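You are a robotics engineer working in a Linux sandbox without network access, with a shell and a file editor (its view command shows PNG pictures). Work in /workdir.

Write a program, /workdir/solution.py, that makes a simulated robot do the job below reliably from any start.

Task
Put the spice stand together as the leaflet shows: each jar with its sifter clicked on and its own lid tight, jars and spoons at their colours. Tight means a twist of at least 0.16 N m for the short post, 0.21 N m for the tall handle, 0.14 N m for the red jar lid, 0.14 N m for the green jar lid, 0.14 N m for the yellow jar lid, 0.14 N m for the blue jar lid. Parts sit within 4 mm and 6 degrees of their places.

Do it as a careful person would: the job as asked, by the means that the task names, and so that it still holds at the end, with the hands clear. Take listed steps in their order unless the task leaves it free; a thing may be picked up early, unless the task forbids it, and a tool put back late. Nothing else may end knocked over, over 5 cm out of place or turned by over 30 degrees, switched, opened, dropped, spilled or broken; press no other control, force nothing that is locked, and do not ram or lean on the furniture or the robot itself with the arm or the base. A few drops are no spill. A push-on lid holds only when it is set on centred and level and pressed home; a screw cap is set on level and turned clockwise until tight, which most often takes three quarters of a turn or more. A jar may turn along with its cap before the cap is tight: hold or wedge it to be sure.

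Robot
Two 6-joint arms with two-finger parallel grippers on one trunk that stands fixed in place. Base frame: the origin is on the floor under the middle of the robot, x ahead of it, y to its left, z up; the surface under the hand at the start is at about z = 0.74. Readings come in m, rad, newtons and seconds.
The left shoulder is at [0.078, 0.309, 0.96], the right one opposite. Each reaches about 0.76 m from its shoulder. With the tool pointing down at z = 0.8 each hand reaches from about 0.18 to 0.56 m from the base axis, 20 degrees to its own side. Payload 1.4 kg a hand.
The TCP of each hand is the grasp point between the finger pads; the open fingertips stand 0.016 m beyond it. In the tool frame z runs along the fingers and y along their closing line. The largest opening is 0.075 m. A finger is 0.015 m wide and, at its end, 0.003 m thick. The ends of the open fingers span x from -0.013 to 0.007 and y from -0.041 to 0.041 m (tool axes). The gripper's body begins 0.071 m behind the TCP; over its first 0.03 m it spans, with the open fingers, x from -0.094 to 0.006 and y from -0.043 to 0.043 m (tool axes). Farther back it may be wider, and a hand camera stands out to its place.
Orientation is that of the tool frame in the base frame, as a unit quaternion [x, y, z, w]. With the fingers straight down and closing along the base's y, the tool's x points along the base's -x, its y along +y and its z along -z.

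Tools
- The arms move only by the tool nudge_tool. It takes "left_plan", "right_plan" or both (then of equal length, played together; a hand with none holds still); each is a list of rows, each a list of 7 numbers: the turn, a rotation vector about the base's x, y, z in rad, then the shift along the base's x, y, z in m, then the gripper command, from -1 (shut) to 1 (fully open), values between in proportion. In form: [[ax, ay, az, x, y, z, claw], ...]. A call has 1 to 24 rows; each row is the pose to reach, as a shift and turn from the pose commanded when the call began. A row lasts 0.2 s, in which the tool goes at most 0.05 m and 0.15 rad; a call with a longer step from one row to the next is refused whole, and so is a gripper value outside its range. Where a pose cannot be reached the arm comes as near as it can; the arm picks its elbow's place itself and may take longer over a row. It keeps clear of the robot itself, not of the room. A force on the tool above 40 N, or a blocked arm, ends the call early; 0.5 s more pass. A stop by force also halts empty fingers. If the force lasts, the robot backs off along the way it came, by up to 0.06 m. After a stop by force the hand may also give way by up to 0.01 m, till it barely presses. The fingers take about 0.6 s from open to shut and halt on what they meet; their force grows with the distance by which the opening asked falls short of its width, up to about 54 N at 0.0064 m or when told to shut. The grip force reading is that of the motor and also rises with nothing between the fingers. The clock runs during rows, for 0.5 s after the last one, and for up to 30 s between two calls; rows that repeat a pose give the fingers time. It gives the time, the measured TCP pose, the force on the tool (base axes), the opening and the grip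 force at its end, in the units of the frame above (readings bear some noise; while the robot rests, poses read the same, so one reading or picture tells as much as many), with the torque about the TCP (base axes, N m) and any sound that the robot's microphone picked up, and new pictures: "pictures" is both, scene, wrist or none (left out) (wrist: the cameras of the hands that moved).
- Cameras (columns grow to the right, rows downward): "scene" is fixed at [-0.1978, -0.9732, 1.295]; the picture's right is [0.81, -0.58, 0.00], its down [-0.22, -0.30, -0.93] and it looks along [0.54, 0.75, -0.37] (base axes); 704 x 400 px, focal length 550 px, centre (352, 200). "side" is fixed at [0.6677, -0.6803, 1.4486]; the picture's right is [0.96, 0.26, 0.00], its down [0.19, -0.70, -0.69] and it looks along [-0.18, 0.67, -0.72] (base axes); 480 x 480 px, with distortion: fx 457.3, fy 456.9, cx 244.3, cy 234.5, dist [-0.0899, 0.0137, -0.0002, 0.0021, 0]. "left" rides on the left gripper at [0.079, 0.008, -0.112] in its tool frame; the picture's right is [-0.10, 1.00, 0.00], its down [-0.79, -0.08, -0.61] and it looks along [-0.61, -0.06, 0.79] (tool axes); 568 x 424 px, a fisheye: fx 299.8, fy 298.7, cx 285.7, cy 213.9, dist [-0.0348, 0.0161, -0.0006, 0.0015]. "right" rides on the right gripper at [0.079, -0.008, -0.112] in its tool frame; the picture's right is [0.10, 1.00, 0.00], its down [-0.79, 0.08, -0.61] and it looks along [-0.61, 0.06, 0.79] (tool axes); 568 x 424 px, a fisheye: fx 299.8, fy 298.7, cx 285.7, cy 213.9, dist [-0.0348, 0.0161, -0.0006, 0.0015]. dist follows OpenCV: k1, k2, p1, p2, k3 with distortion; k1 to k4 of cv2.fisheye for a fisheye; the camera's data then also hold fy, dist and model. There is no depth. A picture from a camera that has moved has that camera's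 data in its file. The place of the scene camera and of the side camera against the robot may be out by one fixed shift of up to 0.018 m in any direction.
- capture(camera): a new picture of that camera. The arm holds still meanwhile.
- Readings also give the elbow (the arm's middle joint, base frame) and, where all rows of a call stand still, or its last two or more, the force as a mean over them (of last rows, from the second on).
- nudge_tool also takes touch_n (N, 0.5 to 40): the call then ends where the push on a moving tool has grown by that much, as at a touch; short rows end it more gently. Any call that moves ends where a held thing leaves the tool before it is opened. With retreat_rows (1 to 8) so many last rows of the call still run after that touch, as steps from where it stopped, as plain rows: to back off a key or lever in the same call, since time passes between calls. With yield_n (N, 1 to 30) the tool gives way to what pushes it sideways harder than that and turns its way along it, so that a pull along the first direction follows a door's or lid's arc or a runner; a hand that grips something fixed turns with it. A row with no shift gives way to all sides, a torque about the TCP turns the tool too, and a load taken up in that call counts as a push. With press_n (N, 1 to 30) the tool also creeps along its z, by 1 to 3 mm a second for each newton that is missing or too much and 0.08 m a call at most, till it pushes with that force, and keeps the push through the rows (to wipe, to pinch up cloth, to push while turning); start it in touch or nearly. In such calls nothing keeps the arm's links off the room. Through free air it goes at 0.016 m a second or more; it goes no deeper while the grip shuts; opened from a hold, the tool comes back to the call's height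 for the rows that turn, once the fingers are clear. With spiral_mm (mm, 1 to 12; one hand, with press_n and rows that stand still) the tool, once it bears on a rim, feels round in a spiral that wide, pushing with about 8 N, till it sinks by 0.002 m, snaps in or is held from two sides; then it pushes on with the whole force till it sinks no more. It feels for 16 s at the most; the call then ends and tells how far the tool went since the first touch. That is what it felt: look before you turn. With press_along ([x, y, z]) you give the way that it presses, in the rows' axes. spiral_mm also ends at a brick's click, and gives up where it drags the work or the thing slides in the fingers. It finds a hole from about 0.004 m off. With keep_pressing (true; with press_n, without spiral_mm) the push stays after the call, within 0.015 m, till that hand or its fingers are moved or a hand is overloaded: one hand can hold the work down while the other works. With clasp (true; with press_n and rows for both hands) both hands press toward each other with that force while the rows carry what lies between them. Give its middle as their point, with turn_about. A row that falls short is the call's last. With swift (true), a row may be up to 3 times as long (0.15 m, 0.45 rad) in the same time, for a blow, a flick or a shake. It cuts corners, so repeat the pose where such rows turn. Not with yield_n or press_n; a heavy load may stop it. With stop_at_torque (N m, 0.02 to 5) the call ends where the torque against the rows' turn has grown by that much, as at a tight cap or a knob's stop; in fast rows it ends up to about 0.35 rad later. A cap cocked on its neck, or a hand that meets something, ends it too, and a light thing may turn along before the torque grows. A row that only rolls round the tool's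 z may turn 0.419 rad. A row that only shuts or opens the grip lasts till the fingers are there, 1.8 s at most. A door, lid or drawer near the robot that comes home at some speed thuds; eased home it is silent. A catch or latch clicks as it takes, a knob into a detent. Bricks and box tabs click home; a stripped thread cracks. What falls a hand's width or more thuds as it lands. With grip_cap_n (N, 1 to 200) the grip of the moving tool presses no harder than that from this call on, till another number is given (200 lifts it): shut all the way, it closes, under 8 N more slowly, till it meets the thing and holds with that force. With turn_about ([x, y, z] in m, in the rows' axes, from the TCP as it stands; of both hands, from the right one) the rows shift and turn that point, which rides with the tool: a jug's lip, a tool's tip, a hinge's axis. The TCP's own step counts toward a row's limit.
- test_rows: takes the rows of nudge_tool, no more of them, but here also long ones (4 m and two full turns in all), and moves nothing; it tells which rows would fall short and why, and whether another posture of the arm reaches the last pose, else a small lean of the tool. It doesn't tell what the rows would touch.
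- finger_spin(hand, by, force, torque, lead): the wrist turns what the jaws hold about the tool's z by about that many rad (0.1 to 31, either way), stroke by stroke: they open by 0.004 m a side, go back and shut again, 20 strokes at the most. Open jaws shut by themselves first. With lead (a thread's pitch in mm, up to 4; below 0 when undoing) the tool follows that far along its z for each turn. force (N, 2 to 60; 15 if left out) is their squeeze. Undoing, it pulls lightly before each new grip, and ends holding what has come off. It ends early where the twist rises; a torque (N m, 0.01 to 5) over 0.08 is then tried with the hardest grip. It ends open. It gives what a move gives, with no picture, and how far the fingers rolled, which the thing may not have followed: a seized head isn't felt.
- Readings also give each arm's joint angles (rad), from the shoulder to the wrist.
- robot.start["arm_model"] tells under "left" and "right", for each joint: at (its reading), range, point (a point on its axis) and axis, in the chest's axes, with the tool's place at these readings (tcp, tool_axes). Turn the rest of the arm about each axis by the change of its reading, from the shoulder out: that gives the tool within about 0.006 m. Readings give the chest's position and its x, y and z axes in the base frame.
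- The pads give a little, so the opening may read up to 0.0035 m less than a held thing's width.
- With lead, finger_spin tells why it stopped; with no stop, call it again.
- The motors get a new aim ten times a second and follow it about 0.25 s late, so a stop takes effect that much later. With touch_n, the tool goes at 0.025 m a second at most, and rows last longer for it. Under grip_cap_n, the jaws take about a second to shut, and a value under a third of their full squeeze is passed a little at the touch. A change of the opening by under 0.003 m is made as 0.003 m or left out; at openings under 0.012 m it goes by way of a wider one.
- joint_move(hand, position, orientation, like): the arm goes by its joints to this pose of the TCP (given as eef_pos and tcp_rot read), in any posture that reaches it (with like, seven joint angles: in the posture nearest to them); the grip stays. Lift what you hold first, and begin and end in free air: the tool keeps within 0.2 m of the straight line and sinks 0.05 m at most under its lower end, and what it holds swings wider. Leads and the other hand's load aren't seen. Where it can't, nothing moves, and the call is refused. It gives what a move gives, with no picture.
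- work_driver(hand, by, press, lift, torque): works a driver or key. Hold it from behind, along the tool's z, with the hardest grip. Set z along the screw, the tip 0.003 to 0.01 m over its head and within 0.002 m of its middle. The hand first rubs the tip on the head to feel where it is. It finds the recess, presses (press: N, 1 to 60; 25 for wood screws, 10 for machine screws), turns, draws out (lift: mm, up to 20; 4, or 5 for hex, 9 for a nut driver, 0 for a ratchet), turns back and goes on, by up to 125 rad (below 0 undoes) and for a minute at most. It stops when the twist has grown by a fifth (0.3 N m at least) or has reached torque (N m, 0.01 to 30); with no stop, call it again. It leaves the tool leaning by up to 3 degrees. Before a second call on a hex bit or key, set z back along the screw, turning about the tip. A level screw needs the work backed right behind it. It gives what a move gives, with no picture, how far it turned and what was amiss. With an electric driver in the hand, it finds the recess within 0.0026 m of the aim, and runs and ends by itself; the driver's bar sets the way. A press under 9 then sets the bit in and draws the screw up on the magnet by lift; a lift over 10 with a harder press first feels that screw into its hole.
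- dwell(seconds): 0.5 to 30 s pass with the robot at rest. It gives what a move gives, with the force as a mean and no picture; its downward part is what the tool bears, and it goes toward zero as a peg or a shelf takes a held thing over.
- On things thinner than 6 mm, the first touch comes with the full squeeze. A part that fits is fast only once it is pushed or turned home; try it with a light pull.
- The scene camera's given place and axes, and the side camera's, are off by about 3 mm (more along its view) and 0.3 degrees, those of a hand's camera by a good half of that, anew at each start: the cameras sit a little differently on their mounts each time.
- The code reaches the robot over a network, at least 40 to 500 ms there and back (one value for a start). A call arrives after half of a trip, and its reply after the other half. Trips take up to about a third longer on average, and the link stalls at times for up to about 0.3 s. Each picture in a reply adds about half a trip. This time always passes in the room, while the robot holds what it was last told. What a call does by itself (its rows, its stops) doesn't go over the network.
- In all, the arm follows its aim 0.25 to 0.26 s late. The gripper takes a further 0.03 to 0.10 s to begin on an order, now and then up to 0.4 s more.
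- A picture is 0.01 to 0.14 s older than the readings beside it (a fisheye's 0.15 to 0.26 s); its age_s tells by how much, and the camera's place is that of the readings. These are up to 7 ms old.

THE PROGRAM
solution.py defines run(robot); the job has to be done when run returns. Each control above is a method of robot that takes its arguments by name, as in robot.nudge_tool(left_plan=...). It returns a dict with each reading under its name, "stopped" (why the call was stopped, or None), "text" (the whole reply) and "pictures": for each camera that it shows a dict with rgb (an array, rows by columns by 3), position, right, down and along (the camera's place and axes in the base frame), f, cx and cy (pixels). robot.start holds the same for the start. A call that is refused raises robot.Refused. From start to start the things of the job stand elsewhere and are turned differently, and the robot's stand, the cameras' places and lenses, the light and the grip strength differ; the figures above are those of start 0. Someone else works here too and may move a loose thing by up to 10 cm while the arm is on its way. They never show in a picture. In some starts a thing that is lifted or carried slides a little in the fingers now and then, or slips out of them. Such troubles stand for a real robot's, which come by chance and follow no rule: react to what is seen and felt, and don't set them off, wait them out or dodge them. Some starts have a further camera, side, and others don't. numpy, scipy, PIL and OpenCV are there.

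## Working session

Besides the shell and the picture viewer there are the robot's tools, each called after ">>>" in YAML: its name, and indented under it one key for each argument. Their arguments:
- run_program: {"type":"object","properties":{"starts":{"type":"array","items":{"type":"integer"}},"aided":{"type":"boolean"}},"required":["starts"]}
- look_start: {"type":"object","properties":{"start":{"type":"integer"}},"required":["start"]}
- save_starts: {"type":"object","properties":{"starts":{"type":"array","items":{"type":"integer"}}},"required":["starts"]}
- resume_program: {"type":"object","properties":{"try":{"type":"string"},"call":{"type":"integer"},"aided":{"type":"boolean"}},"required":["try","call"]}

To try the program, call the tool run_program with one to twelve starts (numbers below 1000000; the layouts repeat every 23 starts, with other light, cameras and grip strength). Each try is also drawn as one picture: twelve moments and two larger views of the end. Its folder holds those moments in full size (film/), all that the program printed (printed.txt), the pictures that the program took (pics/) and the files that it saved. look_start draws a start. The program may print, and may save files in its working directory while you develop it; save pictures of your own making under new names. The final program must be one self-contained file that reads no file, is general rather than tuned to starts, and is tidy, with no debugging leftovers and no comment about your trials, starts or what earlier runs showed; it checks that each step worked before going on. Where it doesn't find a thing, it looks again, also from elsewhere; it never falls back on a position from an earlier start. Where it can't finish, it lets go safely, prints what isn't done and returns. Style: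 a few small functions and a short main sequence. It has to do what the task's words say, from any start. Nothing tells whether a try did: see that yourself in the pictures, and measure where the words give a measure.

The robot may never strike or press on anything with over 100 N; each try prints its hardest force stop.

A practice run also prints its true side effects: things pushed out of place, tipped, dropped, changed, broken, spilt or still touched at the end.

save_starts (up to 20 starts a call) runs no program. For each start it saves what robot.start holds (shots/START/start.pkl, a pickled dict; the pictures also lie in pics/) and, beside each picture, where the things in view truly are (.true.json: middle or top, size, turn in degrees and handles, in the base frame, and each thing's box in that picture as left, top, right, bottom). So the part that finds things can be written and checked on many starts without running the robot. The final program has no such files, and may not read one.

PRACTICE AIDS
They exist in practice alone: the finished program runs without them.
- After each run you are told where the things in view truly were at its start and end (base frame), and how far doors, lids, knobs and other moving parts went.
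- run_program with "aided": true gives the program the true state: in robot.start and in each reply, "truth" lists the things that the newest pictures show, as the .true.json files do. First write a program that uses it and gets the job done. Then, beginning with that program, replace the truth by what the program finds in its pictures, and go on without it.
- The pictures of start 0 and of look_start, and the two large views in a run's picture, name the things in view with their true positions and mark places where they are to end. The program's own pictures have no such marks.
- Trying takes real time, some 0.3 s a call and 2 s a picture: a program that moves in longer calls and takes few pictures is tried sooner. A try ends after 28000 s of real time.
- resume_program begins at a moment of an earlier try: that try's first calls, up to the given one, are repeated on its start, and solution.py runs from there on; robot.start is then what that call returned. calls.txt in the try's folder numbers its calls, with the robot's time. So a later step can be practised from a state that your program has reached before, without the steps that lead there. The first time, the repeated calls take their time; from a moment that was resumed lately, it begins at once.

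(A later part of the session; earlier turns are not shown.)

```bash
cd /workdir && sed -n 2000,2291p solution.py; ls src dev; wc -l src/*; cat build.py
```

```text
                    raise Trouble(f"the {part.name} cannot be turned")
                if (torque := arm.moment(part.middle)) < 0.6 * tight + 0.05:
                    break
                strain += sum(torque > tight + extra for extra in (reserve, 0.18))
            return strain >= 4

        firm = holds()
        for _ in range(8):
            if firm or reached() > end - 12:
                break
            stopped = arm.push(path[reached():end + 1:14][:22], -press * Z, point, stop_at_torque=0.13)
            firm = (stopped or arm.moment(part.middle) > tight) and holds()
        part.local = part.local @ shift(-sinks[reached()] * Z)
        return angles[reached()], firm

    def screw(self, part):
        """Turns a part clockwise, stroke by stroke, till it is tight. A lid is pressed down hard meanwhile,
        so that its jar stays put."""
        arm, tool, width, span, cost = self.planner.stroke(part)
        if cost == np.inf:
            raise Trouble(f"no hand can turn the {part.name}")
        self.reach_for(arm, part, tool, width)
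        opening, thread, turned = arm.opening, THREADS[part.kind], 0
        length = FITS[part.kind].rest / thread.pitch * 2 * np.pi
        for _ in range(int((length + 3 * np.pi) / span) + 3):
            arm.settle(part.pose @ tool, within=1.3 * MM)
            arm.jaws(0, thread.grip)
            if abs(arm.gap - width) > 4.5 * MM:
                raise Trouble(f"the {part.name} is not gripped well")
            angle, firm = self.wind(arm, part, tool, span, 0.1 if turned < length + np.pi else 0.06)
            turned += angle
            arm.relax()
            arm.jaws(opening)
            self.scene.jostle(part)
            if firm:
                self.scene.loosen(self.scene.base, sigma(0, 1, 2, 0))
                self.let_go(arm, width)
                if self.sits(arm, part, 3 * MM):
                    return
                break
            back = np.linspace(-angle, 0, int(angle / (7 * DEG)) + 2)
            arm.drive(ik(arm.side, part.pose @ about(Z, back) @ tool)[0], 1)
            self.look(arm, part)
        raise Trouble(f"the {part.name} does not go down tight")

    def press(self, part):
        """Presses on a sifter with the shut fingertips, harder and harder, till it is heard to snap home."""
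        arm, tool, _, _, cost = self.planner.stroke(part, "press", [0])
        if cost == np.inf:
            raise Trouble(f"no hand can press on the {part.name}")
        arm.jaws(0, GRIPS["press"][3])
        self.descend(arm, part, lambda: part.pose @ shift(0.02 * Z) @ tool)
        arm.settle(part.pose @ shift(0.004 * Z) @ tool, 16 * MM * Z, 1.3 * MM)
        for force in (3, 14, 20, 25, 30, 34, 38, 42):
            if arm.push([part.pose @ tool], -force * Z, 16 * MM * Z) or arm.snapped or norm(arm.force) > 34:
                break
        arm.relax()
        arm.glide(shift(0.03 * Z) @ arm.pose)
        arm.jaws(OPEN)
        self.scene.jostle(part)

    def click(self, part):
        """Clicks a sifter home. One that stays silent under two different presses has to be set on anew."""
        for tried in range(3):
            if any(arm.snapped for arm in self.arms):
                return
            if tried < 2:
                self.press(part)
                self.planner.whim += 2
        part.seated = False
        raise Trouble(f"the {part.name} does not click")

    def stands(self, part):
        """Whether pictures from several sides show a spoon upright in its socket. They tell how it is turned."""
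        scene, doubt = self.scene, sigma(2, 6, 0.5, 1.5)
        scene.jostle(part)
        views = self.close_views(part)
        pose = scene.best_fit(part, part.place @ about(Z, circle(12)), views, (sigma(2, 12, 0.5, 1), doubt / 2))
        scene.put(part, pose, part.holder, doubt)
        support = sum(scene.absorb(view, part).get(part, 0.5) - 0.5 for view in views)
        miss = inv(part.seat) @ part.local
        part.seated = support > 0 and miss[2, 3] < 4 * MM and miss[2, 2] > np.cos(6 * DEG)
        part.lost = not part.seated
        return part.seated

    def swivel(self, part):
        """Takes a spoon lightly by its bowl, sets it upright and turns it outward, as far as one stroke goes.
        Gives whether it went all the way with a finger flat on its rim, which squares it better than pictures can."""
        arm, tool, width, span, cost = self.planner.swivel(part)
        if cost == np.inf:
            raise Trouble(f"no hand can turn the {part.name}")
        before = part.skew
        self.reach_for(arm, part, tool, width)
        arm.jaws(0, 6)
        if abs(arm.gap - width) > 4.5 * MM:
            raise Trouble(f"the {part.name} is not gripped well")
        span += np.angle(np.exp(1j * (part.skew - before)))
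        now = inv(part.place) @ part.pose
        yaws = np.arctan2(now[1, 0], now[0, 0]) + np.linspace(0, span, int(abs(span) / (6 * DEG)) + 2)
        upright = part.place @ shift(now[2, 3] * Z) @ about(Z, yaws)
        arm.drive(ik(arm.side, upright @ inv(part.pose) @ arm.pose)[0], 0.7)
        self.scene.put(part, upright[-1], part.holder, sigma(2, 6, 0.5, 1))
        self.let_go(arm, width)
        return width < 1.5 * part.radius and abs(part.skew) < DEG

    def face(self, part):
        """Turns a spoon in its socket till its bowl is seen to open outward."""
        leeway = 0
        for _ in range(6):
            if not self.stands(part):
                self.stale = True
                raise Trouble(f"the {part.name} does not stand in its socket")
            if abs(part.skew) < leeway:
                return
            leeway = (7 if self.swivel(part) else 2.5) * DEG
        raise Trouble(f"the {part.name} does not face outward")


# ---------------------------------------------------------------- the job

class Job(Fitter):
    """Follows the leaflet part by part, and starts a part anew where something goes wrong."""

    def next_move(self, part):
        """The next move that brings a part nearer to its seat, and whether it ends there."""
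        mouth, rest, *_ = part.fit = self.planner.fit(part)
        for yaws in self.planner.facings() if part.kind == "plate" else [[0]]:
            seats = [shift(part.seat[:3, 3]) @ about(Z, yaw) for yaw in yaws]
            goals = [part.holder.pose @ seat @ shift(rest * Z) for seat in seats]
            if move := self.planner.next_move(part, goals, mouth - rest + 0.015):
                for seat, goal in zip(seats, goals):
                    if move.goal is goal:
                        part.seat = seat
                        return move, True
                return move, False
        raise Trouble(f"no hand can bring the {part.name} to its place")

    def fetch(self, part):
        """Gets a part into a hand that can seat it, clearing the way and changing the grip as needed."""
        for _ in range(8):
            if self.stale or not (part.found and part.holder.found):
                self.search()
            if not (part.found and part.holder.found):
                raise Trouble(f"the {part.name} or its place is not in sight")
            move, last = self.next_move(part)
            if last:
                self.pick(move)
                return move.arm
            self.carry_out(move)
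        raise Trouble(f"the {part.name} gets no nearer to its place")

    def berth(self):
        """Slides a base that stands too far off for the work to where the hands reach all round it."""
        for _ in range(8):
            if self.stale or not self.scene.base.found:
                self.search()
            if not self.scene.base.found or remoteness(self.scene.base.middle) < 0.465:
                return
            if not (move := self.planner.berth()):
                raise Trouble("the base cannot be brought nearer")
            self.carry_out(move)

    def make_room(self, parts):
        """Moves those parts that lie too far off, or will lie too near the stand, to where a hand can take them."""
        base, planner = self.scene.base, self.planner
        for _ in range(10):
            if self.stale:
                self.search()
            hemmed = [part for part in parts
                      if base.found and part.found and part.loose and planner.hemmed(part, part.pose)]
            moves = (planner.clearing(part, [(base.middle, base.radius + 0.03)], 0) for part in hemmed)
            if not (move := next(filter(None, moves), None)):
                return
            self.carry_out(move)

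    def mount(self, part):
        if not (part.seated or part.socketed):
            self.insert(self.fetch(part))
        if self.stale:
            self.search()
        if part.kind in THREADS:
            self.screw(part)
        elif part.kind == "sifter":
            self.click(part)
        elif part.kind == "spoon":
            self.face(part)
        if part.holder.kind == "jar":
            self.scene.put(part, part.place, part.holder, sigma(1, 0, 0.3, 1))
        part.done = True

    def free(self, arm):
        """Gets a hand out of touch with everything."""
        arm.reset()
        arm.bias *= 0
        if arm.load and arm.gap < arm.width - 5 * MM:
            arm.load.lost, arm.load, self.stale = True, None, True
        if not arm.load and arm.opening == 0:
            arm.jaws(min(arm.gap + 2 * PLAY, OPEN))
        for _ in range(4):
            if self.planner.gap(arm, arm.joints[None], arm.gap)[0] < 0.012:
                exits = shift(np.outer([0.02, 0.012, 0], Z)) @ arm.pose @ shift(np.outer([0, -0.012, -0.02], Z))
                q, spare = ik(arm.side, exits)
                arm.glide(exits[(self.planner.gap(arm, q, arm.gap) - (spare < 0)).argmax()], 0.3)

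    def put_away(self, arm):
        """Puts the held part back on the table, from where it has to be found afresh."""
        part = arm.load
        spots = self.planner.spots(part, [(self.scene.base.middle, 0.1)], 8)
        spots.insert(0 if arm.origin[2, 3] < TABLE + 0.03 else len(spots), arm.origin)
        for over in (0, 0.008, 0.02, 0.04):
            costs = [self.spins(arm, shift(over * Z) @ spot, 0.03)[1].min() // 3 for spot in spots]
            if min(costs) < 30:
                break
        self.set_down(arm, spots[np.argmin(costs + self.planner.whim * self.planner.random.random(len(costs)))], over)
        part.evidence, self.stale = 0, True

    def recover(self):
        """Frees the hands, finds what has moved, and puts down what is held."""
        for arm in self.arms:
            self.free(arm)
        if self.stale:
            self.search()
        for arm in self.arms:
            if arm.load:
                self.put_away(arm)
        self.upset = False

    def attempt(self, step, *parts):
        """Tries a step several times, each time in a somewhat different way."""
        self.suspects = set()
        for k in range(7):
            self.planner.whim = 0.5 * k
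            try:
                if self.upset:
                    self.recover()
                return step(*parts)
            except (Trouble, self.robot.Refused, ValueError) as trouble:
                print(trouble)
                self.upset = True
                self.stale |= k % 3 == 2
        return None

    def ease(self, part):
        """How hard it is to take a part as things lie; the easiest goes first."""
        return self.planner.holds(part, part.pose).min() if part.found else np.inf

    def complete(self, step):
        """Does one step of the leaflet. Gives whether all its parts are done."""
        later = sum(self.scene.steps[self.scene.steps.index(step) + 1:], [])
        for _ in range(2):
            self.stale |= any(part.vague for part in self.scene.all)
            self.attempt(self.make_room, later)
            waiting = [part for part in step if not part.done]
            while waiting:
                waiting.sort(key=self.ease)
                self.attempt(self.mount, waiting.pop(0))
            if all(part.done for part in step):
                return True
        return False

    def park(self):
        for arm in self.arms:
            arm.opening = OPEN
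            self.travel(arm, lookout(arm, *PARK))

    def release(self):
        """Lowers a part that cannot be put away till it rests on something, and lets go of it there."""
        for arm in self.arms:
            if arm.load:
                height = apply(arm.load.pose, arm.load.shape.skin)[:, 2].min() - TABLE
                arm.push(between(arm.pose, shift(-height * Z) @ arm.pose, 20), 0 * Z, touch_n=18)
                self.let_go(arm, arm.width)
        self.park()

    def leave(self):
        """Ends with the hands empty and clear of the table."""
        self.attempt(self.park)
        if self.upset:
            self.upset = False
            self.attempt(self.release)


def run(robot):
    job = Job(robot)
    job.attempt(job.survey)
    job.attempt(job.berth)
    for step in job.scene.steps:
        if not job.complete(step):
            break
    job.leave()
    missing = [part.name for step in job.scene.steps for part in step if not part.done]
    print("Not done: " + ", ".join(missing) if missing else "The spice stand is put together.")
dev:
__pycache__
conv.py
core.py
crop.py
dry_all.sh
ed.py
ends.py
ends2.py
exp.py
hook.py
kin.py
last_stroke.py
lg.sh
logger.py
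measure0.py
measure1.py
measure2.py
measure3.py
p1.pkl
pk.py
pks.py
psheet.py
replay.py
sheet.py
sol.py
stats.py
stats2.py
stats3.py
stats4.py
t_all.py
t_armshape.py
t_berth.py
t_bluelid.py
t_body.py
t_cache.py
t_cover.py
t_dry.py
t_exam.py
t_face.py
t_find.py
t_map.py
t_plan.py
t_pnp.py
t_pnp2.py
t_pnp3.py
t_pull.py
t_pull2.py
t_rank.py
t_replay.py
t_servo.py
t_servo2.py
t_servo3.py
t_servo4.py
t_shade.py
t_shape.py
t_shelf.py
t_shelf2.py
t_sock.py
t_spoon.py
t_stand.py
t_top.py
t_upset.py
t_way.py
t_wood.py
t_wood2.py
t_worst.py
t_yaw.py
tight.py
tight2.py
vis0.py
wrapper.py

src:
a_geometry.py
b_parts.py
c_vision.py
d_scene.py
e_arm.py
f_plan.py
g_hands.py
h_job.py
   141 src/a_geometry.py
   233 src/b_parts.py
   164 src/c_vision.py
   323 src/d_scene.py
   154 src/e_arm.py
   512 src/f_plan.py
   354 src/g_hands.py
   410 src/h_job.py
  2291 total
import glob,sys
text=''.join(open(f).read() for f in sorted(glob.glob('/workdir/src/[a-z]_*.py')))
open('/workdir/dev/sol.py','w').write(text)
if len(sys.argv)>1:
    open('/workdir/solution.py','w').write(text+('' if sys.argv[1]=='final' else '\n\n'+open('/workdir/dev/hook.py').read()+'\n'+open(sys.argv[1]).read()))
```

View /workdir/runs/062_start199/film.png

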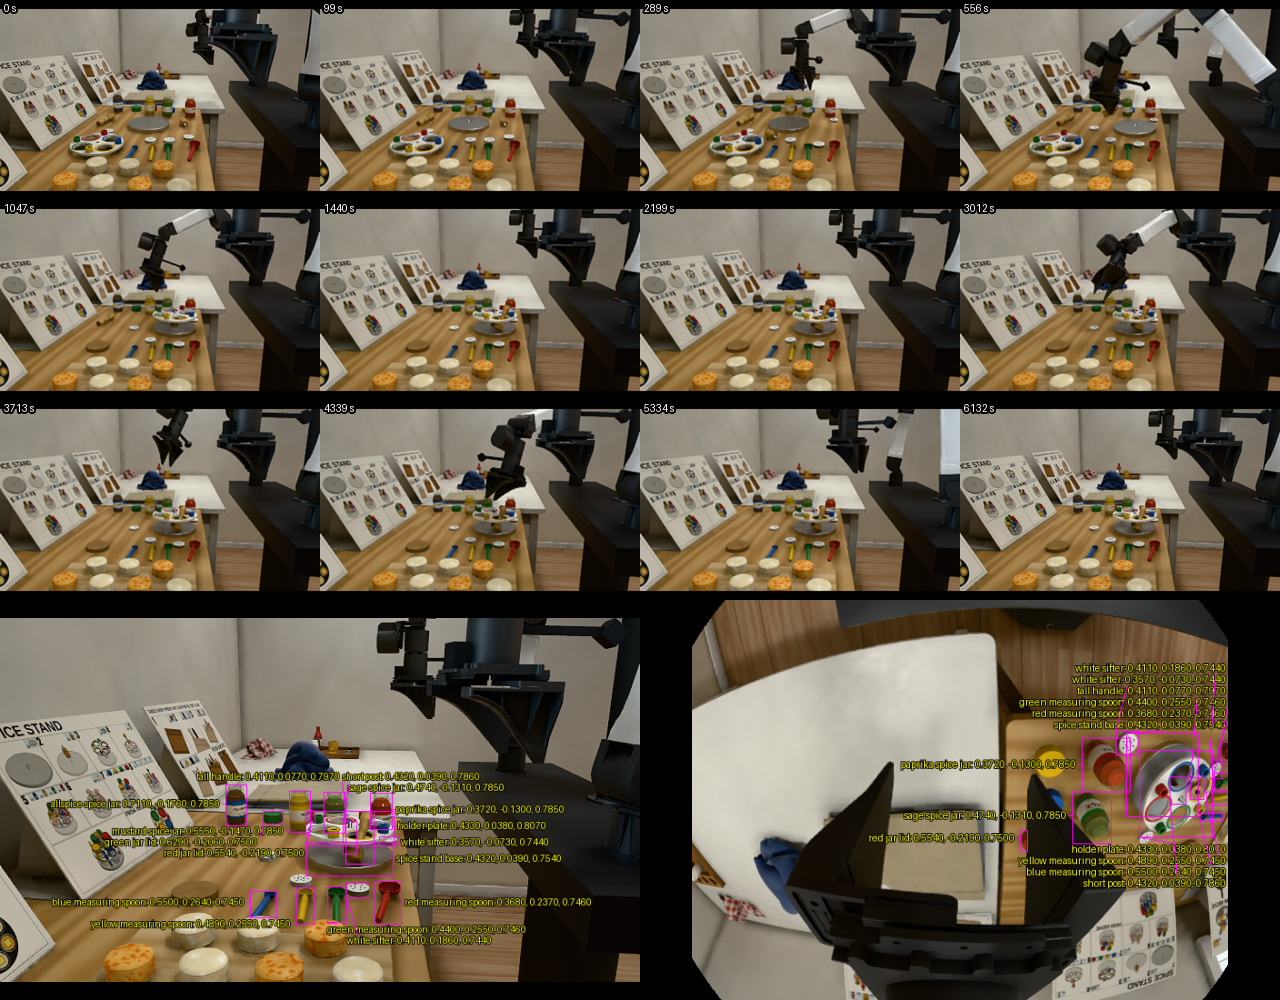

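View /workdir/runs/062_start200/film.png

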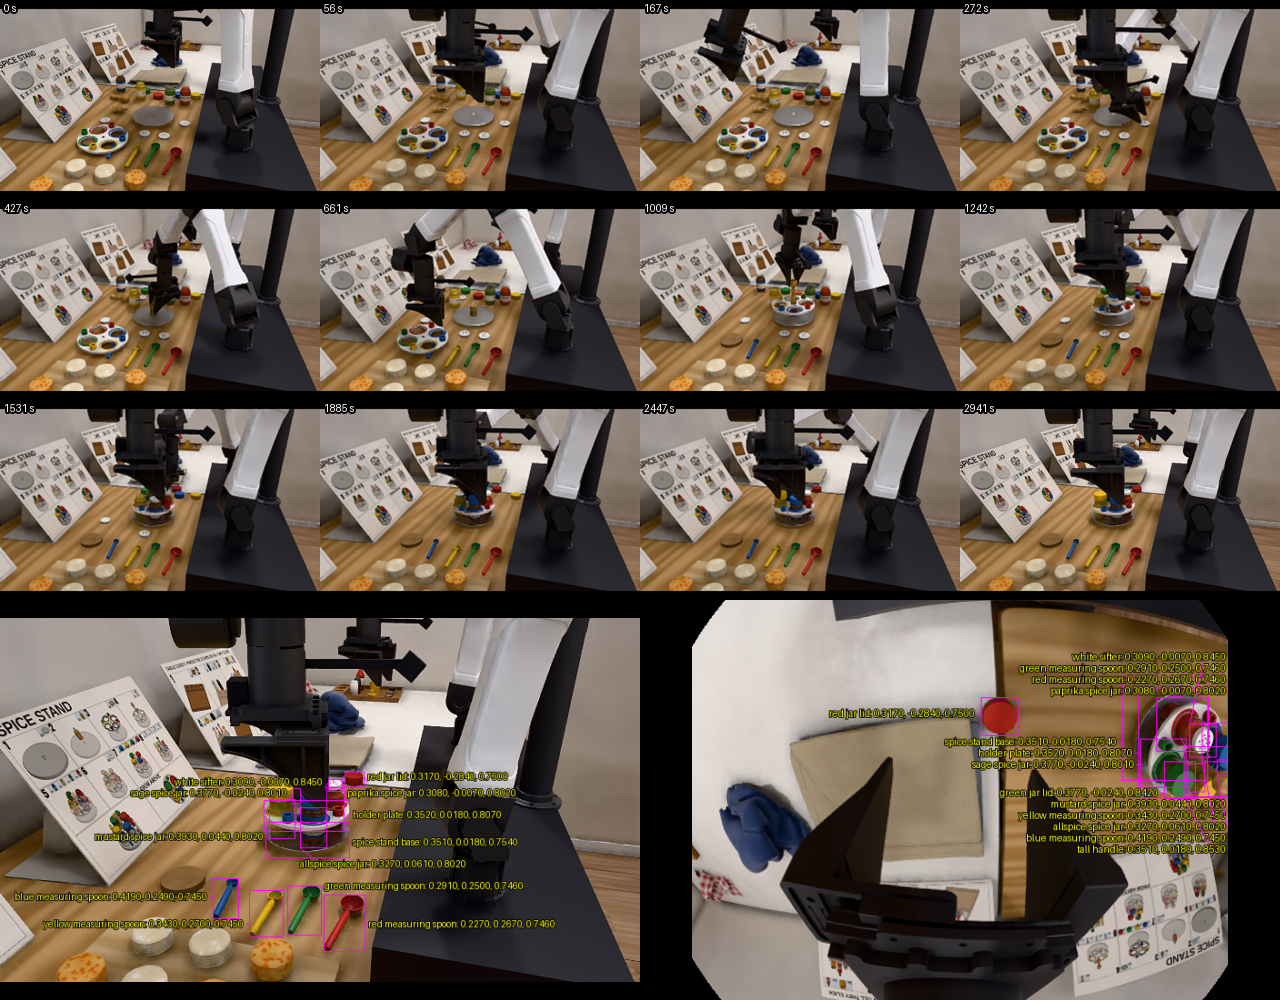

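```bash
cd /workdir && cat src/b_parts.py && cat dev/psheet.py && ls runs/062_start199/pics | sed -n '1,4p' && ls runs/062_start199/pics | wc -l && grep -n "joint_move" runs/062_start199/calls.txt | head -12; cat runs/062_start199/pics/$(ls runs/062_start199/pics | grep json | tail -1)
```

```text
# ---------------------------------------------------------------- the parts

COLOURS = ("green", "yellow", "blue", "red")
SHADES = COLOURS + ("white", "wood", "lit", "steel")
BASE_TOP, POST_TOP, PLATE_TOP, JAR_TOP = 16 * MM, 40 * MM, 8 * MM, 91 * MM
SIFTER_FOOT, LID_FOOT = 85 * MM, 75 * MM
HOLE_RADIUS = 24.5 * MM
HOLES = dict(zip(COLOURS, polar(50 * MM, circle(4) + np.pi / 4)))
SOCKETS = dict(zip(COLOURS, polar(67 * MM, circle(4))))
SPOONS = {"green": (105, 14.5), "yellow": (100, 12), "blue": (96, 9.5), "red": (112, 18)}   # length, bowl's radius


def profiles(kind, colour):
    """A part as turned solids: where each stands, and its corners as (radius, height, shade of the next face)."""
    here = np.eye(4)
    if kind == "base":
        return [(here, [(0, 0, None), (81.8, 0, None), (81.8, 16, "white"), (0, 16, None)]),
                (here, [(3.9, 16, "steel"), (3.9, 28, "steel"), (0, 28, None)])]
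    if kind == "stand":
        return [(here, [(0, 0, None), (91, 0, "white"), (91, 122, "white"), (20, 122, None), (20, 165, None)])]
    if kind == "post":
        return [(here, [(0, 0, "steel"), (4.2, 0, "wood"), (13.4, 0, "wood"), (13.4, 40, "wood"), (0, 40, None)]),
                (here, [(3.9, 40, "steel"), (3.9, 60, "steel"), (0, 60, None)])]
    if kind == "handle":
        corners = [(4.2, 0), (11, 0), (11, 14), (7.5, 27), (7.3, 65), (15, 77), (15, 91), (11, 97), (0, 97)]
        return [(here, [(0, 0, "steel")] + [(r, z, "wood") for r, z in corners])]
    if kind == "plate":
        solids = [(here, [(0, 0, None), (81.7, 0, "white"), (81.7, 8, "white"), (0, 8, None)])]
        for c in COLOURS:
            solids += [(shift(HOLES[c]), [(31, 8, None), (30, 8, c), (25.3, 8, None), (24.5, 8, None)]),
                       (shift(SOCKETS[c]), [(11, 8, None), (9.7, 8, c), (9.7, 22, c), (0, 22, None)])]
        return solids
    if kind == "jar":
        spice = "lit" if colour == "blue" else colour
        return [(here, [(23, 0, None), (23, 19, "glass"), (23, 70, "glass"), (18, 78, "glass"), (18, 91, None)]),
                (here, [(23, 19, colour), (23, 25.2, "lit"), (23, 49.9, colour), (23, 60.1, None), (23, 61, None)]),
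                (here, [(21.3, 61, spice), (21.3, 68.7, spice), (13.7, 76, spice), (13.7, 80.8, spice),
                        (0, 80.8, None)])]
    if kind == "spoon":
        length, r = SPOONS[colour]
        bowl = [(r * np.sin(a), -r * np.cos(a), colour) for a in np.linspace(0, np.pi / 2, 4)] + [(0, 0, None)]
        return [(here, [(0, 0, colour), (5.25, 0, colour), (5.25, 68, colour), (4, 77, None)]),
                (shift([4.5 * MM, 0, (length - r) * MM]) @ about(Y, np.pi / 2), bowl)]
    r, h, shade = (18.5, 8.7, "white") if kind == "sifter" else (22.9, 20.6, colour)
    return [(here, [(0, 0, shade), (r, 0, shade), (r, h, shade), (0, h, None)])]


class Shape:
    """The edges that a part can show, and the cylinders that it fills."""

    def __init__(self, kind, colour):
        rims, flanks, rods = [], [], []
        for T, corners in profiles(kind, colour):
            rz = np.array([c[:2] for c in corners], float) * MM
            run = unit(np.diff(rz, axis=0))
            normal = run[:, ::-1] * [1, -1]
            for k, (_, _, shade) in enumerate(corners[:-1]):
                (r0, z0), (r1, z1) = rz[k], rz[k + 1]
                if z1 > z0:
                    rods.append([*apply(T, z0 * Z), *T[:3, 2], z1 - z0, max(r0, r1), min(r0, r1) * (shade != "glass")])
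                if shade not in SHADES:
                    continue
                count = int(np.ceil((z1 - z0) / (4 * MM)))
                for r, z in rz[k] + np.outer(np.arange(count) + 0.5, rz[k + 1] - rz[k]) / max(count, 1):
                    flanks += [[*apply(T, z * Z), *T[:3, 2], r, *normal[k], s, SHADES.index(shade)] for s in (1, -1)]
                for end, other in ((k, k - 1), (k + 1, k + 1)):
                    if rz[end, 0] == 0 or not 0 <= other < len(run):
                        continue
                    inward = run[k] * (k - other)
                    painted = shade not in ("lit", corners[other][2])
                    if painted or inward @ normal[other] < 0:
                        out = polar(1, circle(max(12, int(rz[end, 0] / (0.7 * MM))))) @ T[:3, :3].T
                        P, own, next_to, into = (out * a + T[:3, 2] * b for a, b in
                                                 (rz[end], normal[k], normal[other], inward))
                        rims.append(np.c_[P + T[:3, 3], np.cross(out, T[:3, 2]), into,
                                          np.full(len(out), SHADES.index(shade)), own, next_to,
                                          np.full(len(out), painted)])
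        self.rims, self.flanks, self.rods = np.vstack(rims), np.array(flanks), np.array(rods)
        self.skin = np.vstack([apply(T, polar(r * MM, circle(max(6, int(r / 3)))) + z * MM * Z)
                               for T, corners in profiles(kind, colour) for r, z, _ in corners if r])

    def outline(self, eye):
        """Rows of point, tangent, inward direction and shade for the edges that face this eye."""
        sight = unit(eye - self.rims[:, :3])
        own, other = (sight * self.rims[:, 10:13]).sum(1), (sight * self.rims[:, 13:16]).sum(1)
        rims = self.rims[(own > 0.12) & ((other < 0) | (self.rims[:, 16] > 0)), :10]
        centre, axis = self.flanks[:, :3], self.flanks[:, 3:6]
        r, nr, nz, sign, shade = self.flanks[:, 6:].T[..., None]
        height = ((eye - centre) * axis).sum(1)[:, None]
        toward = eye - centre - height * axis
        cos = (r - nz / nr * height) / np.maximum(norm(toward), 1e-6)[:, None]
        out = unit(toward) * cos + np.cross(axis, unit(toward)) * sign * np.sqrt(np.maximum(1 - cos ** 2, 0))
        flanks = np.c_[centre + r * out, nr * axis - nz * out, -nr * out - nz * axis, shade]
        return np.vstack([rims, flanks[np.abs(cos[:, 0]) < 0.9]])


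class Part:
    """One thing of the job. Its frame has z along its axis and the origin at its foot."""

    def __init__(self, kind, colour=None):
        self.kind, self.colour = kind, colour
        self.name = f"{colour} {kind}" if colour else kind
        self.shape = Shape(kind, colour)
        rods = self.shape.rods
        ends = np.vstack([rods[:, :3], rods[:, :3] + rods[:, 3:6] * rods[:, 6:7]])
        self.height = SPOONS[colour][0] * MM if kind == "spoon" else ends[:, 2].max()
        self.radius = rods[:, 7].max()
        self.reach = norm(self.shape.skin - self.height / 2 * Z).max()
        self.round, self.long = kind not in ("plate", "spoon"), kind in ("post", "handle", "spoon")
        self.parent, self.local, self.slot = None, np.eye(4), None
        self.holder, self.seat, self.fit = None, None, None
        self.lost, self.seated, self.done, self.evidence = True, False, False, 0

    @property
    def found(self):
        return not self.lost and getattr(self.parent, "found", True)

    @property
    def vague(self):
        return not self.seated and (self.lost or self.evidence < 0.42)

    @property
    def wooden(self):
        return self.kind in ("post", "handle")

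    @property
    def socketed(self):
        """Whether it is a spoon that was last known to be in its socket."""
        return self.kind == "spoon" and self.parent is self.holder

    @property
    def loose(self):
        return not self.seated and self.kind not in ("base", "plate", "stand")

    @property
    def pose(self):
        return self.parent.pose @ self.local

    @property
    def middle(self):
        return apply(self.pose, self.height / 2 * Z)

    @property
    def lying(self):
        return self.pose[2, 2] < 0.7

    @property
    def place(self):
        return self.holder.pose @ self.seat

    @property
    def skew(self):
        """The angle by which a spoon has to turn in its socket for its bowl to open outward."""
        return np.angle(complex(*self.seat[:2, 3]) / complex(*self.local[:2, 0]))

    def spins(self, pose):
        """Whether the part can be put there however it is turned about its axis."""
        return self.round or (self.kind == "spoon" and pose[2, 2] > 0.7)

    def rest(self, lying):
        """Its pose when it rests on a surface with its middle over the origin."""
        if not lying:
            return np.eye(4)
        if self.kind == "spoon":
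            length, r = SPOONS[self.colour]
            foot, slope = 5 * MM, (r - 9.5) / (length - r)
        else:
            foot, slope = {"post": (13.5 * MM, 0), "handle": (11 * MM, 0.052), "jar": (23 * MM, 0)}[self.kind]
        return shift([self.height / 2, 0, foot]) @ about(Y, slope - np.pi / 2)

    def attitudes(self):
        """The rests in which to look for it: the one in which it is laid out and, later, one after a fall."""
        if self.kind == "plate":
            heights = [BASE_TOP + POST_TOP] if self.seated else [12 * MM] + [0] * bool(self.parent)
            return [shift(height * Z) for height in heights]
        topples = self.parent and (self.wooden or self.kind == "jar")
        return [self.rest(self.long)] + ([self.rest(not self.long)] if topples else [])

    def rods(self, pose=None):
        pose = self.pose if pose is None else pose
        rods = self.shape.rods
        return np.c_[apply(pose, rods[:, :3]), rods[:, 3:6] @ pose[:3, :3].T, rods[:, 6:]]

    def distance(self, points):
        """How far the points keep from this part."""
        local = apply(inv(self.pose), points)
        nearest = np.full(points.shape[:-1], np.inf)
        for k, rod in enumerate(self.shape.rods):
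            along = (local - rod[:3]) @ rod[3:6]
            side = np.sqrt(np.maximum(((local - rod[:3]) ** 2).sum(-1) - along ** 2, 0)) - rod[7]
            if self.kind == "plate" and k == 0:
                side = np.maximum(side, HOLE_RADIUS - norm(np.abs(local[..., :2]) - HOLES["green"][:2]))
            end = np.abs(along - rod[6] / 2) - rod[6] / 2
            outside = np.hypot(np.maximum(side, 0), np.maximum(end, 0))
            nearest = np.minimum(nearest, outside + np.minimum(np.maximum(side, end), 0))
        return nearest


# ---------------------------------------------------------------- the hand

def finger_balls():
    """One finger as balls (x, y, z, radius), its pad lying in the plane y = 0."""
    levels, width, thick = (-62, -52, -45, -35, -20, 0, 16), (102, 102, 78, 57, 39, 20, 6), (26, 26, 20, 16, 10, 6, 3)
    balls = []
    for z in (14.5, 11, 6.5, 1, -6, -14, -23, -33, -44, -58):
        r, far = np.interp(z, levels, thick) / 2, np.interp(z, levels, width)
        balls += [(x, r, z, r) for x in np.linspace(6 - r, r - far, 3 if z > 5 else 4 if z > -10 else 5)]
    return np.array(balls) * MM


FINGER, EYE = finger_balls(), np.array([79, 0, -112]) * MM
BODY = np.array([(x, y, -78, 15) for x in (-6, -31, -57, -82) for y in (-31, 0, 31)]
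                + [(-44, 0, z, 35) for z in (-108, -140)]) * MM


def hand_balls(side, gap):
    """Fingers, body and, last, the camera on its stick, as balls in the tool frame, for one or many openings."""
    camera = [(x, 8 * side, -122, 7) for x in (0, 14, 28, 42, 56, 70)] + [(87, 9 * side, -122, 19)]
    balls = np.vstack([FINGER, FINGER * [1, -1, 1, 1], BODY, np.array(camera) * MM])
    travel = np.repeat([0.5, -0.5, 0], [len(FINGER), len(FINGER), len(BODY) + len(camera)])
    return balls + np.multiply.outer(gap, np.outer(travel, [0, 1, 0, 0]))


def arm_balls(side, q, gap):
    """Centres and radii of hand, wrist and forearm, with a margin that grows away from the TCP."""
    chain, hand = links(side, q), hand_balls(side, gap)
    elbow, wrist, knuckle = (chain[k][..., :3, 3] for k in (2, 3, 4))
    limb = np.stack([knuckle, wrist, 0.75 * wrist + 0.25 * elbow, (wrist + elbow) / 2], -2)
    motor, shut = apply(chain[4], np.outer([0.045, 0.08], X)), hand_balls(side, 0)
    radii = np.r_[shut[:, 3] + 0.03 * np.maximum(norm(shut[:, :3]) - 0.02, 0), np.full(4, 0.04), np.full(2, 0.037)]
    return np.concatenate([apply(chain[6], hand[..., :3]), limb, motor], -2), radii
import sys,glob,cv2,numpy as np,os
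# psheet.py run first last [cols] [scale] [every]: sheet of a run's own pictures
run,a,b=sys.argv[1],int(sys.argv[2]),int(sys.argv[3]); cols=int(sys.argv[4]) if len(sys.argv)>4 else 4; sc=float(sys.argv[5]) if len(sys.argv)>5 else .55; ev=int(sys.argv[6]) if len(sys.argv)>6 else 1
num=lambda f:int(os.path.basename(f).split('_')[0])
fs=[f for f in sorted(glob.glob(f'/workdir/runs/{run}/pics/*.png'),key=num) if a<=num(f)<=b][::ev][:25]
ims=[cv2.putText(cv2.resize(cv2.imread(f),None,fx=sc,fy=sc,interpolation=cv2.INTER_AREA),os.path.basename(f)[:-4],(5,18),0,.6,(0,0,255),2) for f in fs]
ims+=[ims[0]*0]*(-len(ims)%cols)
cv2.imwrite('/workdir/pics/sheet.jpg',np.vstack([np.hstack(ims[i:i+cols]) for i in range(0,len(ims),cols)]))
print([num(f) for f in fs])
000_left.json
000_left.png
000_right.json
000_right.png
1682
1:1 0.8 s joint_move
2:2 1.6 s joint_move
185:185 417.1 s joint_move
186:186 417.9 s joint_move
188:188 419.9 s joint_move
255:255 561.8 s joint_move
256:256 562.6 s joint_move
449:449 966.9 s joint_move
568:568 1220.3 s joint_move
569:569 1221.1 s joint_move
664:664 1490.3 s joint_move
665:665 1491.2 s joint_move
{"position": [0.56, -0.32, 1.0054], "right": [-0.9041, -0.1502, -0.4001], "down": [-0.3596, 0.7731, 0.5223], "along": [0.2309, 0.6161, -0.7531], "f": 299.8, "cx": 285.7, "cy": 213.9, "fy": 298.7, "dist": [-0.0348, 0.0161, -0.0006, 0.0015], "model": "fisheye", "age_s": 0.211}
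```

```bash
cd /workdir && cat src/d_scene.py; sed -n 1,66p src/e_arm.py
```

```text
# ---------------------------------------------------------------- what the robot knows

DEG = np.pi / 180
ARM_SPREAD = np.r_[np.array([0.5, 0.7, 0.7, 1.3, 1.4, 3]) * DEG,      # joint offsets
                   np.array([0, 1, 1, 5, 5, 0]) * DEG,                # sag per metre of lever
                   np.array([3, 2.5, 4, 2, 1, 0.5]) * DEG,            # drift per radian as the elbow straightens
                   np.array([0.1, 0.1, 0.1, 0.2, 0.2, 0.25]) * DEG,   # what differs from posture to posture
                   np.full(3, 0.25 * DEG), np.full(3, 1.5 * MM)]      # the camera on its mount
CLUES = {"base": [("white", 45, BASE_TOP * Z, 3)],      # shade, size of its patch, where it is on the part, tries
         "plate": [("blue", 22, HOLES["blue"] + PLATE_TOP * Z, 6)],
         "lid": [(None, 14, 20 * MM * Z, 4)],
         "sifter": [("white", 11, 9 * MM * Z, 6)],
         "jar": [(None, 16, 55 * MM * Z, 4)],
         "spoon": [(None, 12, 65 * MM * Z, 4)],
         "handle": [("wood", 14, 48 * MM * Z, 12)],
         "post": [("wood", 11, 25 * MM * Z, 14), ("white", 5, 50 * MM * Z, 6)]}
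CELL = 4 * MM
GRID = np.stack(np.meshgrid(np.arange(0.1, 0.9, CELL), np.arange(-0.6, 0.6, CELL), [0], indexing="ij"), -1)[:, :, 0]


def cells(points):
    """Columns and rows of points in the GRID."""
    return np.rint((points - GRID[0, 0])[..., 1::-1] / CELL).astype(np.int32)


def around(point, radius):
    """The area of the GRID about a point."""
    return norm((GRID - point)[..., :2]) < radius


def sigma(tilt, yaw, slide, height):
    return np.array([tilt * DEG, tilt * DEG, yaw * DEG, slide * MM, slide * MM, height * MM])


class Table:
    parent, slot = None, slice(0, 6)

    def __init__(self):
        self.local = shift([0.5, 0, TABLE])

    @property
    def pose(self):
        return self.local

    def spot(self, xy, yaw=0.0):
        """The pose on the table top under this point."""
        return self.pose @ shift([*(xy[:2] - self.pose[:2, 3]), 0]) @ about(Z, yaw)


class Scene:
    """The arms' calibration and the poses of all parts, kept by one Kalman filter."""

    def __init__(self, arms):
        self.arms, self.table = arms, Table()
        self.base, self.plate, self.post, self.handle = (Part(k) for k in ("base", "plate", "post", "handle"))
        self.jars, self.lids, self.spoons = ([Part(k, c) for c in COLOURS] for k in ("jar", "lid", "spoon"))
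        self.sifters = [Part("sifter") for _ in COLOURS]
        self.all = [self.base, self.plate, *self.lids, *self.jars, *self.spoons, *self.sifters, self.handle, self.post]
        self.steps = [[self.post], [self.plate], [self.handle], self.jars, self.sifters, self.lids, self.spoons]
        seats = [(self.post, self.base, BASE_TOP * Z), (self.plate, self.post, POST_TOP * Z),
                 (self.handle, self.post, (POST_TOP + PLATE_TOP) * Z)]
        for c, jar, sifter, lid, spoon in zip(COLOURS, *self.steps[3:]):
            seats += [(jar, self.plate, HOLES[c] - POST_TOP * Z), (spoon, self.plate, SOCKETS[c] - POST_TOP * Z),
                      (sifter, jar, SIFTER_FOOT * Z), (lid, jar, LID_FOOT * Z)]
        for part, holder, place in seats:
            part.holder, part.seat = holder, shift(place)
        for k, arm in enumerate(arms):
            arm.slot = slice(6 + 30 * k, 36 + 30 * k)
        for k, part in enumerate(self.all):
            part.slot = slice(66 + 6 * k, 72 + 6 * k)
        self.spread = np.diag(np.r_[sigma(0.05, 1, 10, 2), ARM_SPREAD, ARM_SPREAD, np.zeros(6 * len(self.all))] ** 2)

    @property
    def known(self):
        return [part for part in self.all if part.found]

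    def put(self, part, pose, parent, doubt, at=None):
        """Says where a part is and what it rests on or is held by."""
        part.parent, part.local, part.lost = parent, inv(parent.pose) @ pose, False
        self.spread[part.slot] = self.spread[:, part.slot] = 0
        self.loosen(part, doubt, at)

    def loosen(self, part, doubt, at=None):
        """Allows for a motion of the part, given in the frame at."""
        root = adjoint(inv(part.pose) @ (shift(part.middle) if at is None else at)) * doubt
        self.spread[part.slot, part.slot] += root @ root.T

    def jostle(self, part):
        """Allows for the play of a seated part and of all that bears it, after it has been pushed on."""
        plays = {"jar": sigma(0.3, 0, 1.2, 0), "plate": sigma(0.1, 2, 0.3, 0), "base": sigma(0, 0, 0.5, 0)}
        if part.seated:
            self.loosen(part, sigma(0.2, 0, 0.05, 0.7))
        while (part := part.holder) and part.found:
            self.loosen(part, plays.get(part.kind, np.zeros(6)))

    def influence(self, thing):
        """How the filter's state moves a part or a hand, in the base frame."""
        S = np.zeros((6, len(self.spread)))
        if thing in self.arms:
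            S[:, thing.slot][:, :24] = screws(thing.side, thing.q) @ thing.slack(thing.q)
        elif thing:
            S = self.influence(thing.parent)
            S[:, thing.slot] = adjoint(thing.pose)
        return S

    def seen_from(self, view, part):
        """How the filter's state moves a part against the camera, in the part's frame."""
        S, arm = self.influence(part), view.arm
        S[:, arm.slot] -= np.c_[screws(arm.side, view.q) @ arm.slack(view.q), adjoint(view.pose)]
        S = adjoint(inv(part.pose)) @ S
        S[2] *= not part.round
        return S

    def correct(self, H, miss, noise):
        gain = np.linalg.solve(H @ self.spread @ H.T + noise, H @ self.spread).T
        step = gain @ miss
        self.spread -= gain @ H @ self.spread
        self.spread = (self.spread + self.spread.T) / 2
        for arm in self.arms:
            arm.error = arm.error + step[arm.slot]
        for thing in self.known + [self.table]:
            thing.local = thing.local @ twist(step[thing.slot])

    def rods(self, but=None):
        return np.vstack([np.zeros((0, 9))] + [part.rods() for part in self.known if part is not but])

    def measure(self, view, part, enough=0.5):
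        """Fits one part to a picture. Gives the share of its edges that were found, or None if that tells nothing."""
        S, others = self.seen_from(view, part), self.rods(but=part)
        spread, step = S @ self.spread @ S.T, np.zeros(6)
        for narrow in (1, 0.2, 0):
            outline = Outline(view, part, part.pose @ twist(step), others)
            if len(outline) < 14:
                return None
            if narrow:
                step = step + best_step([outline], spread * narrow)
        offset, found = outline.edges()
        J = np.einsum("mi,mij->mj", outline.normal, outline.slope)
        miss, sight = offset + J @ step, apply(inv(part.pose), view.pose[:3, 3])
        scale = view.focal[0] / norm(sight) * MM
        same = 4 if part.parent in self.arms else 1     # a held part shows the same errors in each picture
        shared = np.c_[np.full(len(J), 0.3 + 0.12 * scale), 0.25 * outline.normal, 0.003 * same * J[:, 3:] @ sight,
                       J @ adjoint(shift(part.height / 2 * Z)) * sigma(0.25 * same, 0.2 * same, 0.12, 0.12)]
        model, trust = J @ spread @ J.T + shared @ shared.T, found * 1.0
        for width in (2.0, 1.2, 0.9, 0.9):
            noise = (0.6 + 0.15 * scale) ** 2 / (trust + 1e-6)
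            left = noise * np.linalg.solve(model + np.diag(noise), miss)
            trust = found / (1 + (left / width / (0.8 + 0.15 * scale)) ** 2) ** 2
        support = (trust > 0.3).mean()
        if support >= enough:
            self.correct(J @ S, miss, shared @ shared.T + np.diag(noise))
            view.place()
        elif outline.share < 0.4:
            return None
        return support

    def absorb(self, view, first=None):
        """Takes in all that a picture shows. Gives, for each part in sight, the share of its edges found."""
        arm = view.arm
        fade, local = arm.fade(view.q), arm.slot.start + np.arange(18, 24)
        self.spread[local] *= fade
        self.spread[:, local] *= fade
        self.spread[local, local] += ARM_SPREAD[18:24] ** 2 * (1.1 - fade ** 2)
        arm.error[18:24] *= fade
        arm.seen_at = view.q
        view.place()
        support = {}
        for part in sorted(self.known, key=lambda p: (p.kind in ("post", "handle", "jar"), p is first)):
            if norm(part.middle - view.pose[:3, 3]) < 0.5:
                share = self.measure(view, part)
                if part in (first, self.base, self.plate) and share is not None and share < 0.5:
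                    share = self.catch(view, part)
                if share is not None:
                    support[part] = share
        if self.plate.seated and self.plate in support:
            support[self.base] = max(support.get(self.base, 0), support[self.plate])
        return support

    def catch(self, view, part):
        """Fits a part that may have shifted more than was allowed for. A mounted plate shifts with the base."""
        mover = self.base if part is self.plate and part.seated else part
        free = mover.parent is not self.table or not mover.round
        for doubt, enough in ((sigma(1.5 * free, 3, 1.5, free), 0.5), (sigma(5 * free, 10, 4, 3 * free), 0.55)):
            spread = self.spread.copy()
            self.loosen(mover, doubt)
            if (share := self.measure(view, part, enough) or 0) >= enough:
                return share
            self.spread = spread
        return self.measure(view, part, 0.36)

    def calibrate(self, views):
        """Finds the joints' offsets from spots that several pictures show alike."""
        sift, features, pairs = cv2.SIFT_create(500, contrastThreshold=0.03), [], []
        for view in views:
            grey = cv2.cvtColor(view.rgb, cv2.COLOR_RGB2GRAY)
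            bright = cv2.erode((cv2.blur(grey, (7, 7)) > 60).astype(np.uint8), np.ones((5, 5)))
            bright[int(0.75 * len(grey)):] = 0
            spots, looks = sift.detectAndCompute(grey, bright)
            if len(spots) > 10:
                rays = view.rays(np.array([s.pt for s in spots]) - 0.25)
                pairs += [(views.index(view), k, *rays[a.queryIdx], *others[a.trainIdx])
                          for k, others, their in features for a, b in cv2.BFMatcher().knnMatch(looks, their, 2)
                          if a.distance < 0.7 * b.distance]
                features.append((views.index(view), rays, looks))
        pairs = np.array(pairs)
        scale = np.tile(ARM_SPREAD * np.repeat([1, 1, 0, 0, 1], 6), 2)
        free = np.flatnonzero(scale)

        def misses(x):
            for arm, error in zip(self.arms, (np.eye(60)[:, free] @ x * scale).reshape(2, 30)):
                arm.error = error
            for view in views:
                view.place()
            A, B = np.array([view.pose for view in views])[pairs[:, :2].T.astype(int)]
            a, b = (np.einsum("nij,nj->ni", T[:, :3, :3], pairs[:, k:k + 3]) for T, k in ((A, 2), (B, 5)))
            line = unit(A[:, :3, 3] - B[:, :3, 3])
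            return (np.cross(a, b) * line).sum(1) / np.hypot(norm(np.cross(line, a)), norm(np.cross(line, b)))

        x = np.zeros(len(free))
        for width in (0.06, 0.03, 0.015, 0.008, 0.005, 0.004):
            miss = misses(x)
            J = np.transpose([(misses(x + 0.01 * step) - miss) * 100 for step in np.eye(len(x))])
            weight = 1 / (1 + (miss / width) ** 2) ** 2
            weight *= 60 / weight.sum() / 0.003 ** 2
            spread = np.linalg.inv(J.T * weight @ J + np.eye(len(x)))
            x = x - spread @ (J.T * weight @ miss + x)
        misses(x)
        self.spread[np.ix_(free + 6, free + 6)] = spread * np.outer(scale[free], scale[free])

    def clues(self, part, views, area, shade, size, height, count):
        """The likeliest places for a patch of this shade, in a top view made from all pictures."""
        points = GRID + height * Z
        total, seen = np.zeros((2, *GRID.shape[:2]), np.float32)
        for view in views:
            picture = view.shades[..., SHADES.index(shade)].astype(np.float32) / 255
            if shade == "wood":
                picture = cv2.erode(picture, np.ones((5, 5))) * norm(view.edges[1].astype(np.float32)) / 127
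            free = (view.shades[..., SHADES.index("lit")] > 200).astype(np.uint8)
            free[int(0.62 * len(free)):] = 0
            for other in self.known:
                if other is not part:
                    hull = cv2.convexHull(view.pixels(apply(other.pose, other.shape.skin)).astype(np.int32))
                    cv2.fillConvexPoly(free, hull, 0)
            pixels = view.pixels(points).astype(np.float32)
            free = cv2.remap(cv2.erode(free, np.ones((7, 7))), pixels, None, cv2.INTER_NEAREST)
            weight = (norm(points - view.pose[:3, 3]) / 0.3) ** -3 * free
            total += weight * cv2.remap(picture, pixels, None, cv2.INTER_LINEAR)
            seen += weight
        top = total / (seen + 0.1)
        heat = cv2.GaussianBlur(top, (0, 0), size / 4) - (0.8 + 1 / size) * cv2.GaussianBlur(top, (0, 0), size / 1.8)
        heat[~area], places = -1, []
        for _ in range(count):
            places.append(points.reshape(-1, 3)[heat.argmax()])
            heat[norm(points - places[-1]) < max(2.2 * size, 25) * MM] = -1
        return places

    def rate(self, part, pose, views, doubt):
        """Moves a supposed pose onto the edges of several pictures. Gives the evidence, which has to come
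        from all sides of the part, and the better pose."""
        others = self.rods(but=part)
        outlines = [o for o in (Outline(view, part, pose, others, 40) for view in views) if len(o) > 8]
        if not outlines:
            return 0.0, pose
        root = adjoint(inv(pose) @ shift(apply(pose, part.height / 2 * Z))) * doubt
        root[2] *= not part.round
        step = best_step(outlines, root @ root.T)
        evidence = np.concatenate([o.match(step[None], 1)[0] for o in outlines])
        rows = np.vstack([o.rows for o in outlines])
        sides = (rows[:, 1] > 0) + 2 * np.minimum(rows[:, 2] / part.height * 3, 2).astype(int) * (pose[2, 2] < 0.7)
        counts = np.bincount(sides)
        means = np.maximum(np.bincount(sides, evidence) + 0.3, 0.3) / (counts + 4)
        return np.exp(np.average(np.log(means), weights=np.minimum(counts, 12))), pose @ twist(step)

    def guesses(self, part, views, area, rest):
        """Rough fits of a part in this rest at all likely places, each with the views that show it best."""
        lying = rest[2, 2] < 0.7
        for shade, size, mark, count in CLUES[part.kind]:
            mark = apply(rest, mark)
            height = self.table.pose[2, 3] + mark[2]
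            for place in self.clues(part, views, area, shade or part.colour, size, height, count):
                near = sorted((v for v in views if v.shows(place[None] + 0.01 * Z, self.rods(but=part))[0]),
                              key=lambda v: norm(v.pose[:3, 3] - place))[:5]
                slide = 18 if lying and part.height > 0.08 else min(size, 13)
                for yaw in circle(12 if lying or not part.round else 1):
                    pose = self.table.spot(place, yaw) @ shift(mark * [-1, -1, 0]) @ rest
                    yield *self.rate(part, pose, near[:3], sigma(0, 10, slide, 0)), near

    def find(self, part, views, area, ruled_out=()):
        """Searches the pictures for a loose part within an area of the GRID. Gives the evidence and the pose."""
        def merit(guess):
            evidence, pose, _ = guess
            new = all(norm(apply(pose, part.height / 2 * Z) - place) > 0.03 for place in ruled_out)
            return evidence * (new and not (part.wooden and self.overlaps(part, pose)))

        found = [guess for rest in part.attitudes() for guess in self.guesses(part, views, area, rest)]
        for doubt, keep in ((sigma(0, 6, 6, 0), 16), (sigma(0, 3, 2, 0), 8), (sigma(0, 1, 1, 0), 3)):
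            doubt = doubt + sigma(3, 0, 0, 2) * (part.kind == "plate")
            found = sorted(found, key=merit, reverse=True)[:keep]
            found = [(*self.rate(part, self.settled(part, pose), near, doubt), near) for _, pose, near in found]
        evidence, pose, _ = max(found, key=merit)
        return evidence, self.settled(part, pose)

    def overlaps(self, part, pose):
        """Whether a part at this pose would reach into another."""
        skin = apply(pose, part.shape.skin)
        return any(other.distance(skin).min() < -5 * MM for other in self.known
                   if other is not part and norm(other.middle - skin[0]) < other.reach + 2 * part.reach)

    def best_fit(self, part, poses, views, doubts):
        """Moves supposed poses onto the edges of the pictures, in ever smaller steps. Gives the likeliest."""
        for doubt in doubts:
            evidence, poses = zip(*(self.rate(part, pose, views, doubt) for pose in poses))
        return poses[np.argmax(evidence)]

    def settled(self, part, pose):
        """The nearest pose in which a loose part rests on the table."""
        if part.kind == "plate":
            return pose
        axis = pose[:3, 2]
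        spot = self.table.spot(apply(pose, part.height / 2 * Z), np.arctan2(-axis[1], -axis[0]))
        return spot @ part.rest(axis[2] < 0.7)


# ---------------------------------------------------------------- moving an arm

GIVE = 1.13 / np.array([80, 80, 80, 10, 10, 10])            # rad between a joint and its aim for each N m
DRAG = np.array([5, 16, 9, 8, 9, 6]) / 1000                 # rad by which a moving motor trails its aim
BACKLASH = np.array([2.5, 0.9, 0.3, 0.3, 1.3, 0.7]) / 1000  # rad by which a moving link trails its motor
OPEN = 75 * MM


class Trouble(Exception):
    """A step did not go as planned."""


def stride(A, B):
    """The way from one pose to another, in the longest rows that the robot takes."""
    return np.maximum(norm(B[..., :3, 3] - A[..., :3, 3]) / 0.045, norm(rotvec(inv(A) @ B)) / 0.135)


def between(A, B, count):
    """Poses on the straight line from A to B."""
    share = np.arange(1, count + 1)[:, None] / count
    return frame(A[:3, :3] @ turn(share * rotvec(inv(A) @ B)), A[:3, 3] + share * (B - A)[:3, 3])


class Arm:
    """One arm. Its true joint angles differ from the readings q by the backlash and by the calibration in error."""
    parent = None

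    def __init__(self, robot, hand):
        self.robot, self.hand, self.side = robot, hand, 1 if hand == "left" else -1
        self.error, self.lean, self.seen_at = np.zeros(30), np.zeros(6), np.full(6, 9.0)
        self.q, self.bias, self.opening, self.load = None, np.zeros(6), OPEN, None
        self.width, self.origin, self.snapped = 0, None, False
        self.read(robot.start)
        self.aim = self.q

    def read(self, reply):
        q = np.delete(reply[self.hand + "_joint angles"], 2)
        point = fk(self.side, q)[:3, 3]
        J = jacobian(self.side, q, point)
        q = q + J.T @ np.linalg.solve(J @ J.T + 0.15 ** 2 * np.eye(3), reply[self.hand + "_eef_pos"] - point)
        if self.q is not None:
            self.lean = np.clip(self.lean + (q - self.q) / BACKLASH, -1, 1)
        self.q, self.gap, self.reply = q, reply[self.hand + "_finger_gap"], reply
        self.snapped |= any(line.startswith("heard") and "snap" in line for line in reply["text"].splitlines())

    def fade(self, q):
        return np.exp(-norm(q - self.seen_at) / 0.4)

    def slack(self, q):
        """How the calibration changes the joint angles in this posture."""
        lever = jacobian(self.side, q, apply(fk(self.side, q), np.array([-0.04, 0, -0.1])))[2]
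        stretch = max(0.85 - q[2], 0)
        return np.hstack([np.eye(6) * share for share in (1, lever, stretch, self.fade(q) * (1 + 6 * stretch))])

    def offset(self, q):
        return self.slack(q) @ self.error[:24]

    @property
    def joints(self):
        return self.q - self.lean * BACKLASH + self.offset(self.q)

    @property
    def pose(self):
        return fk(self.side, self.joints)
```

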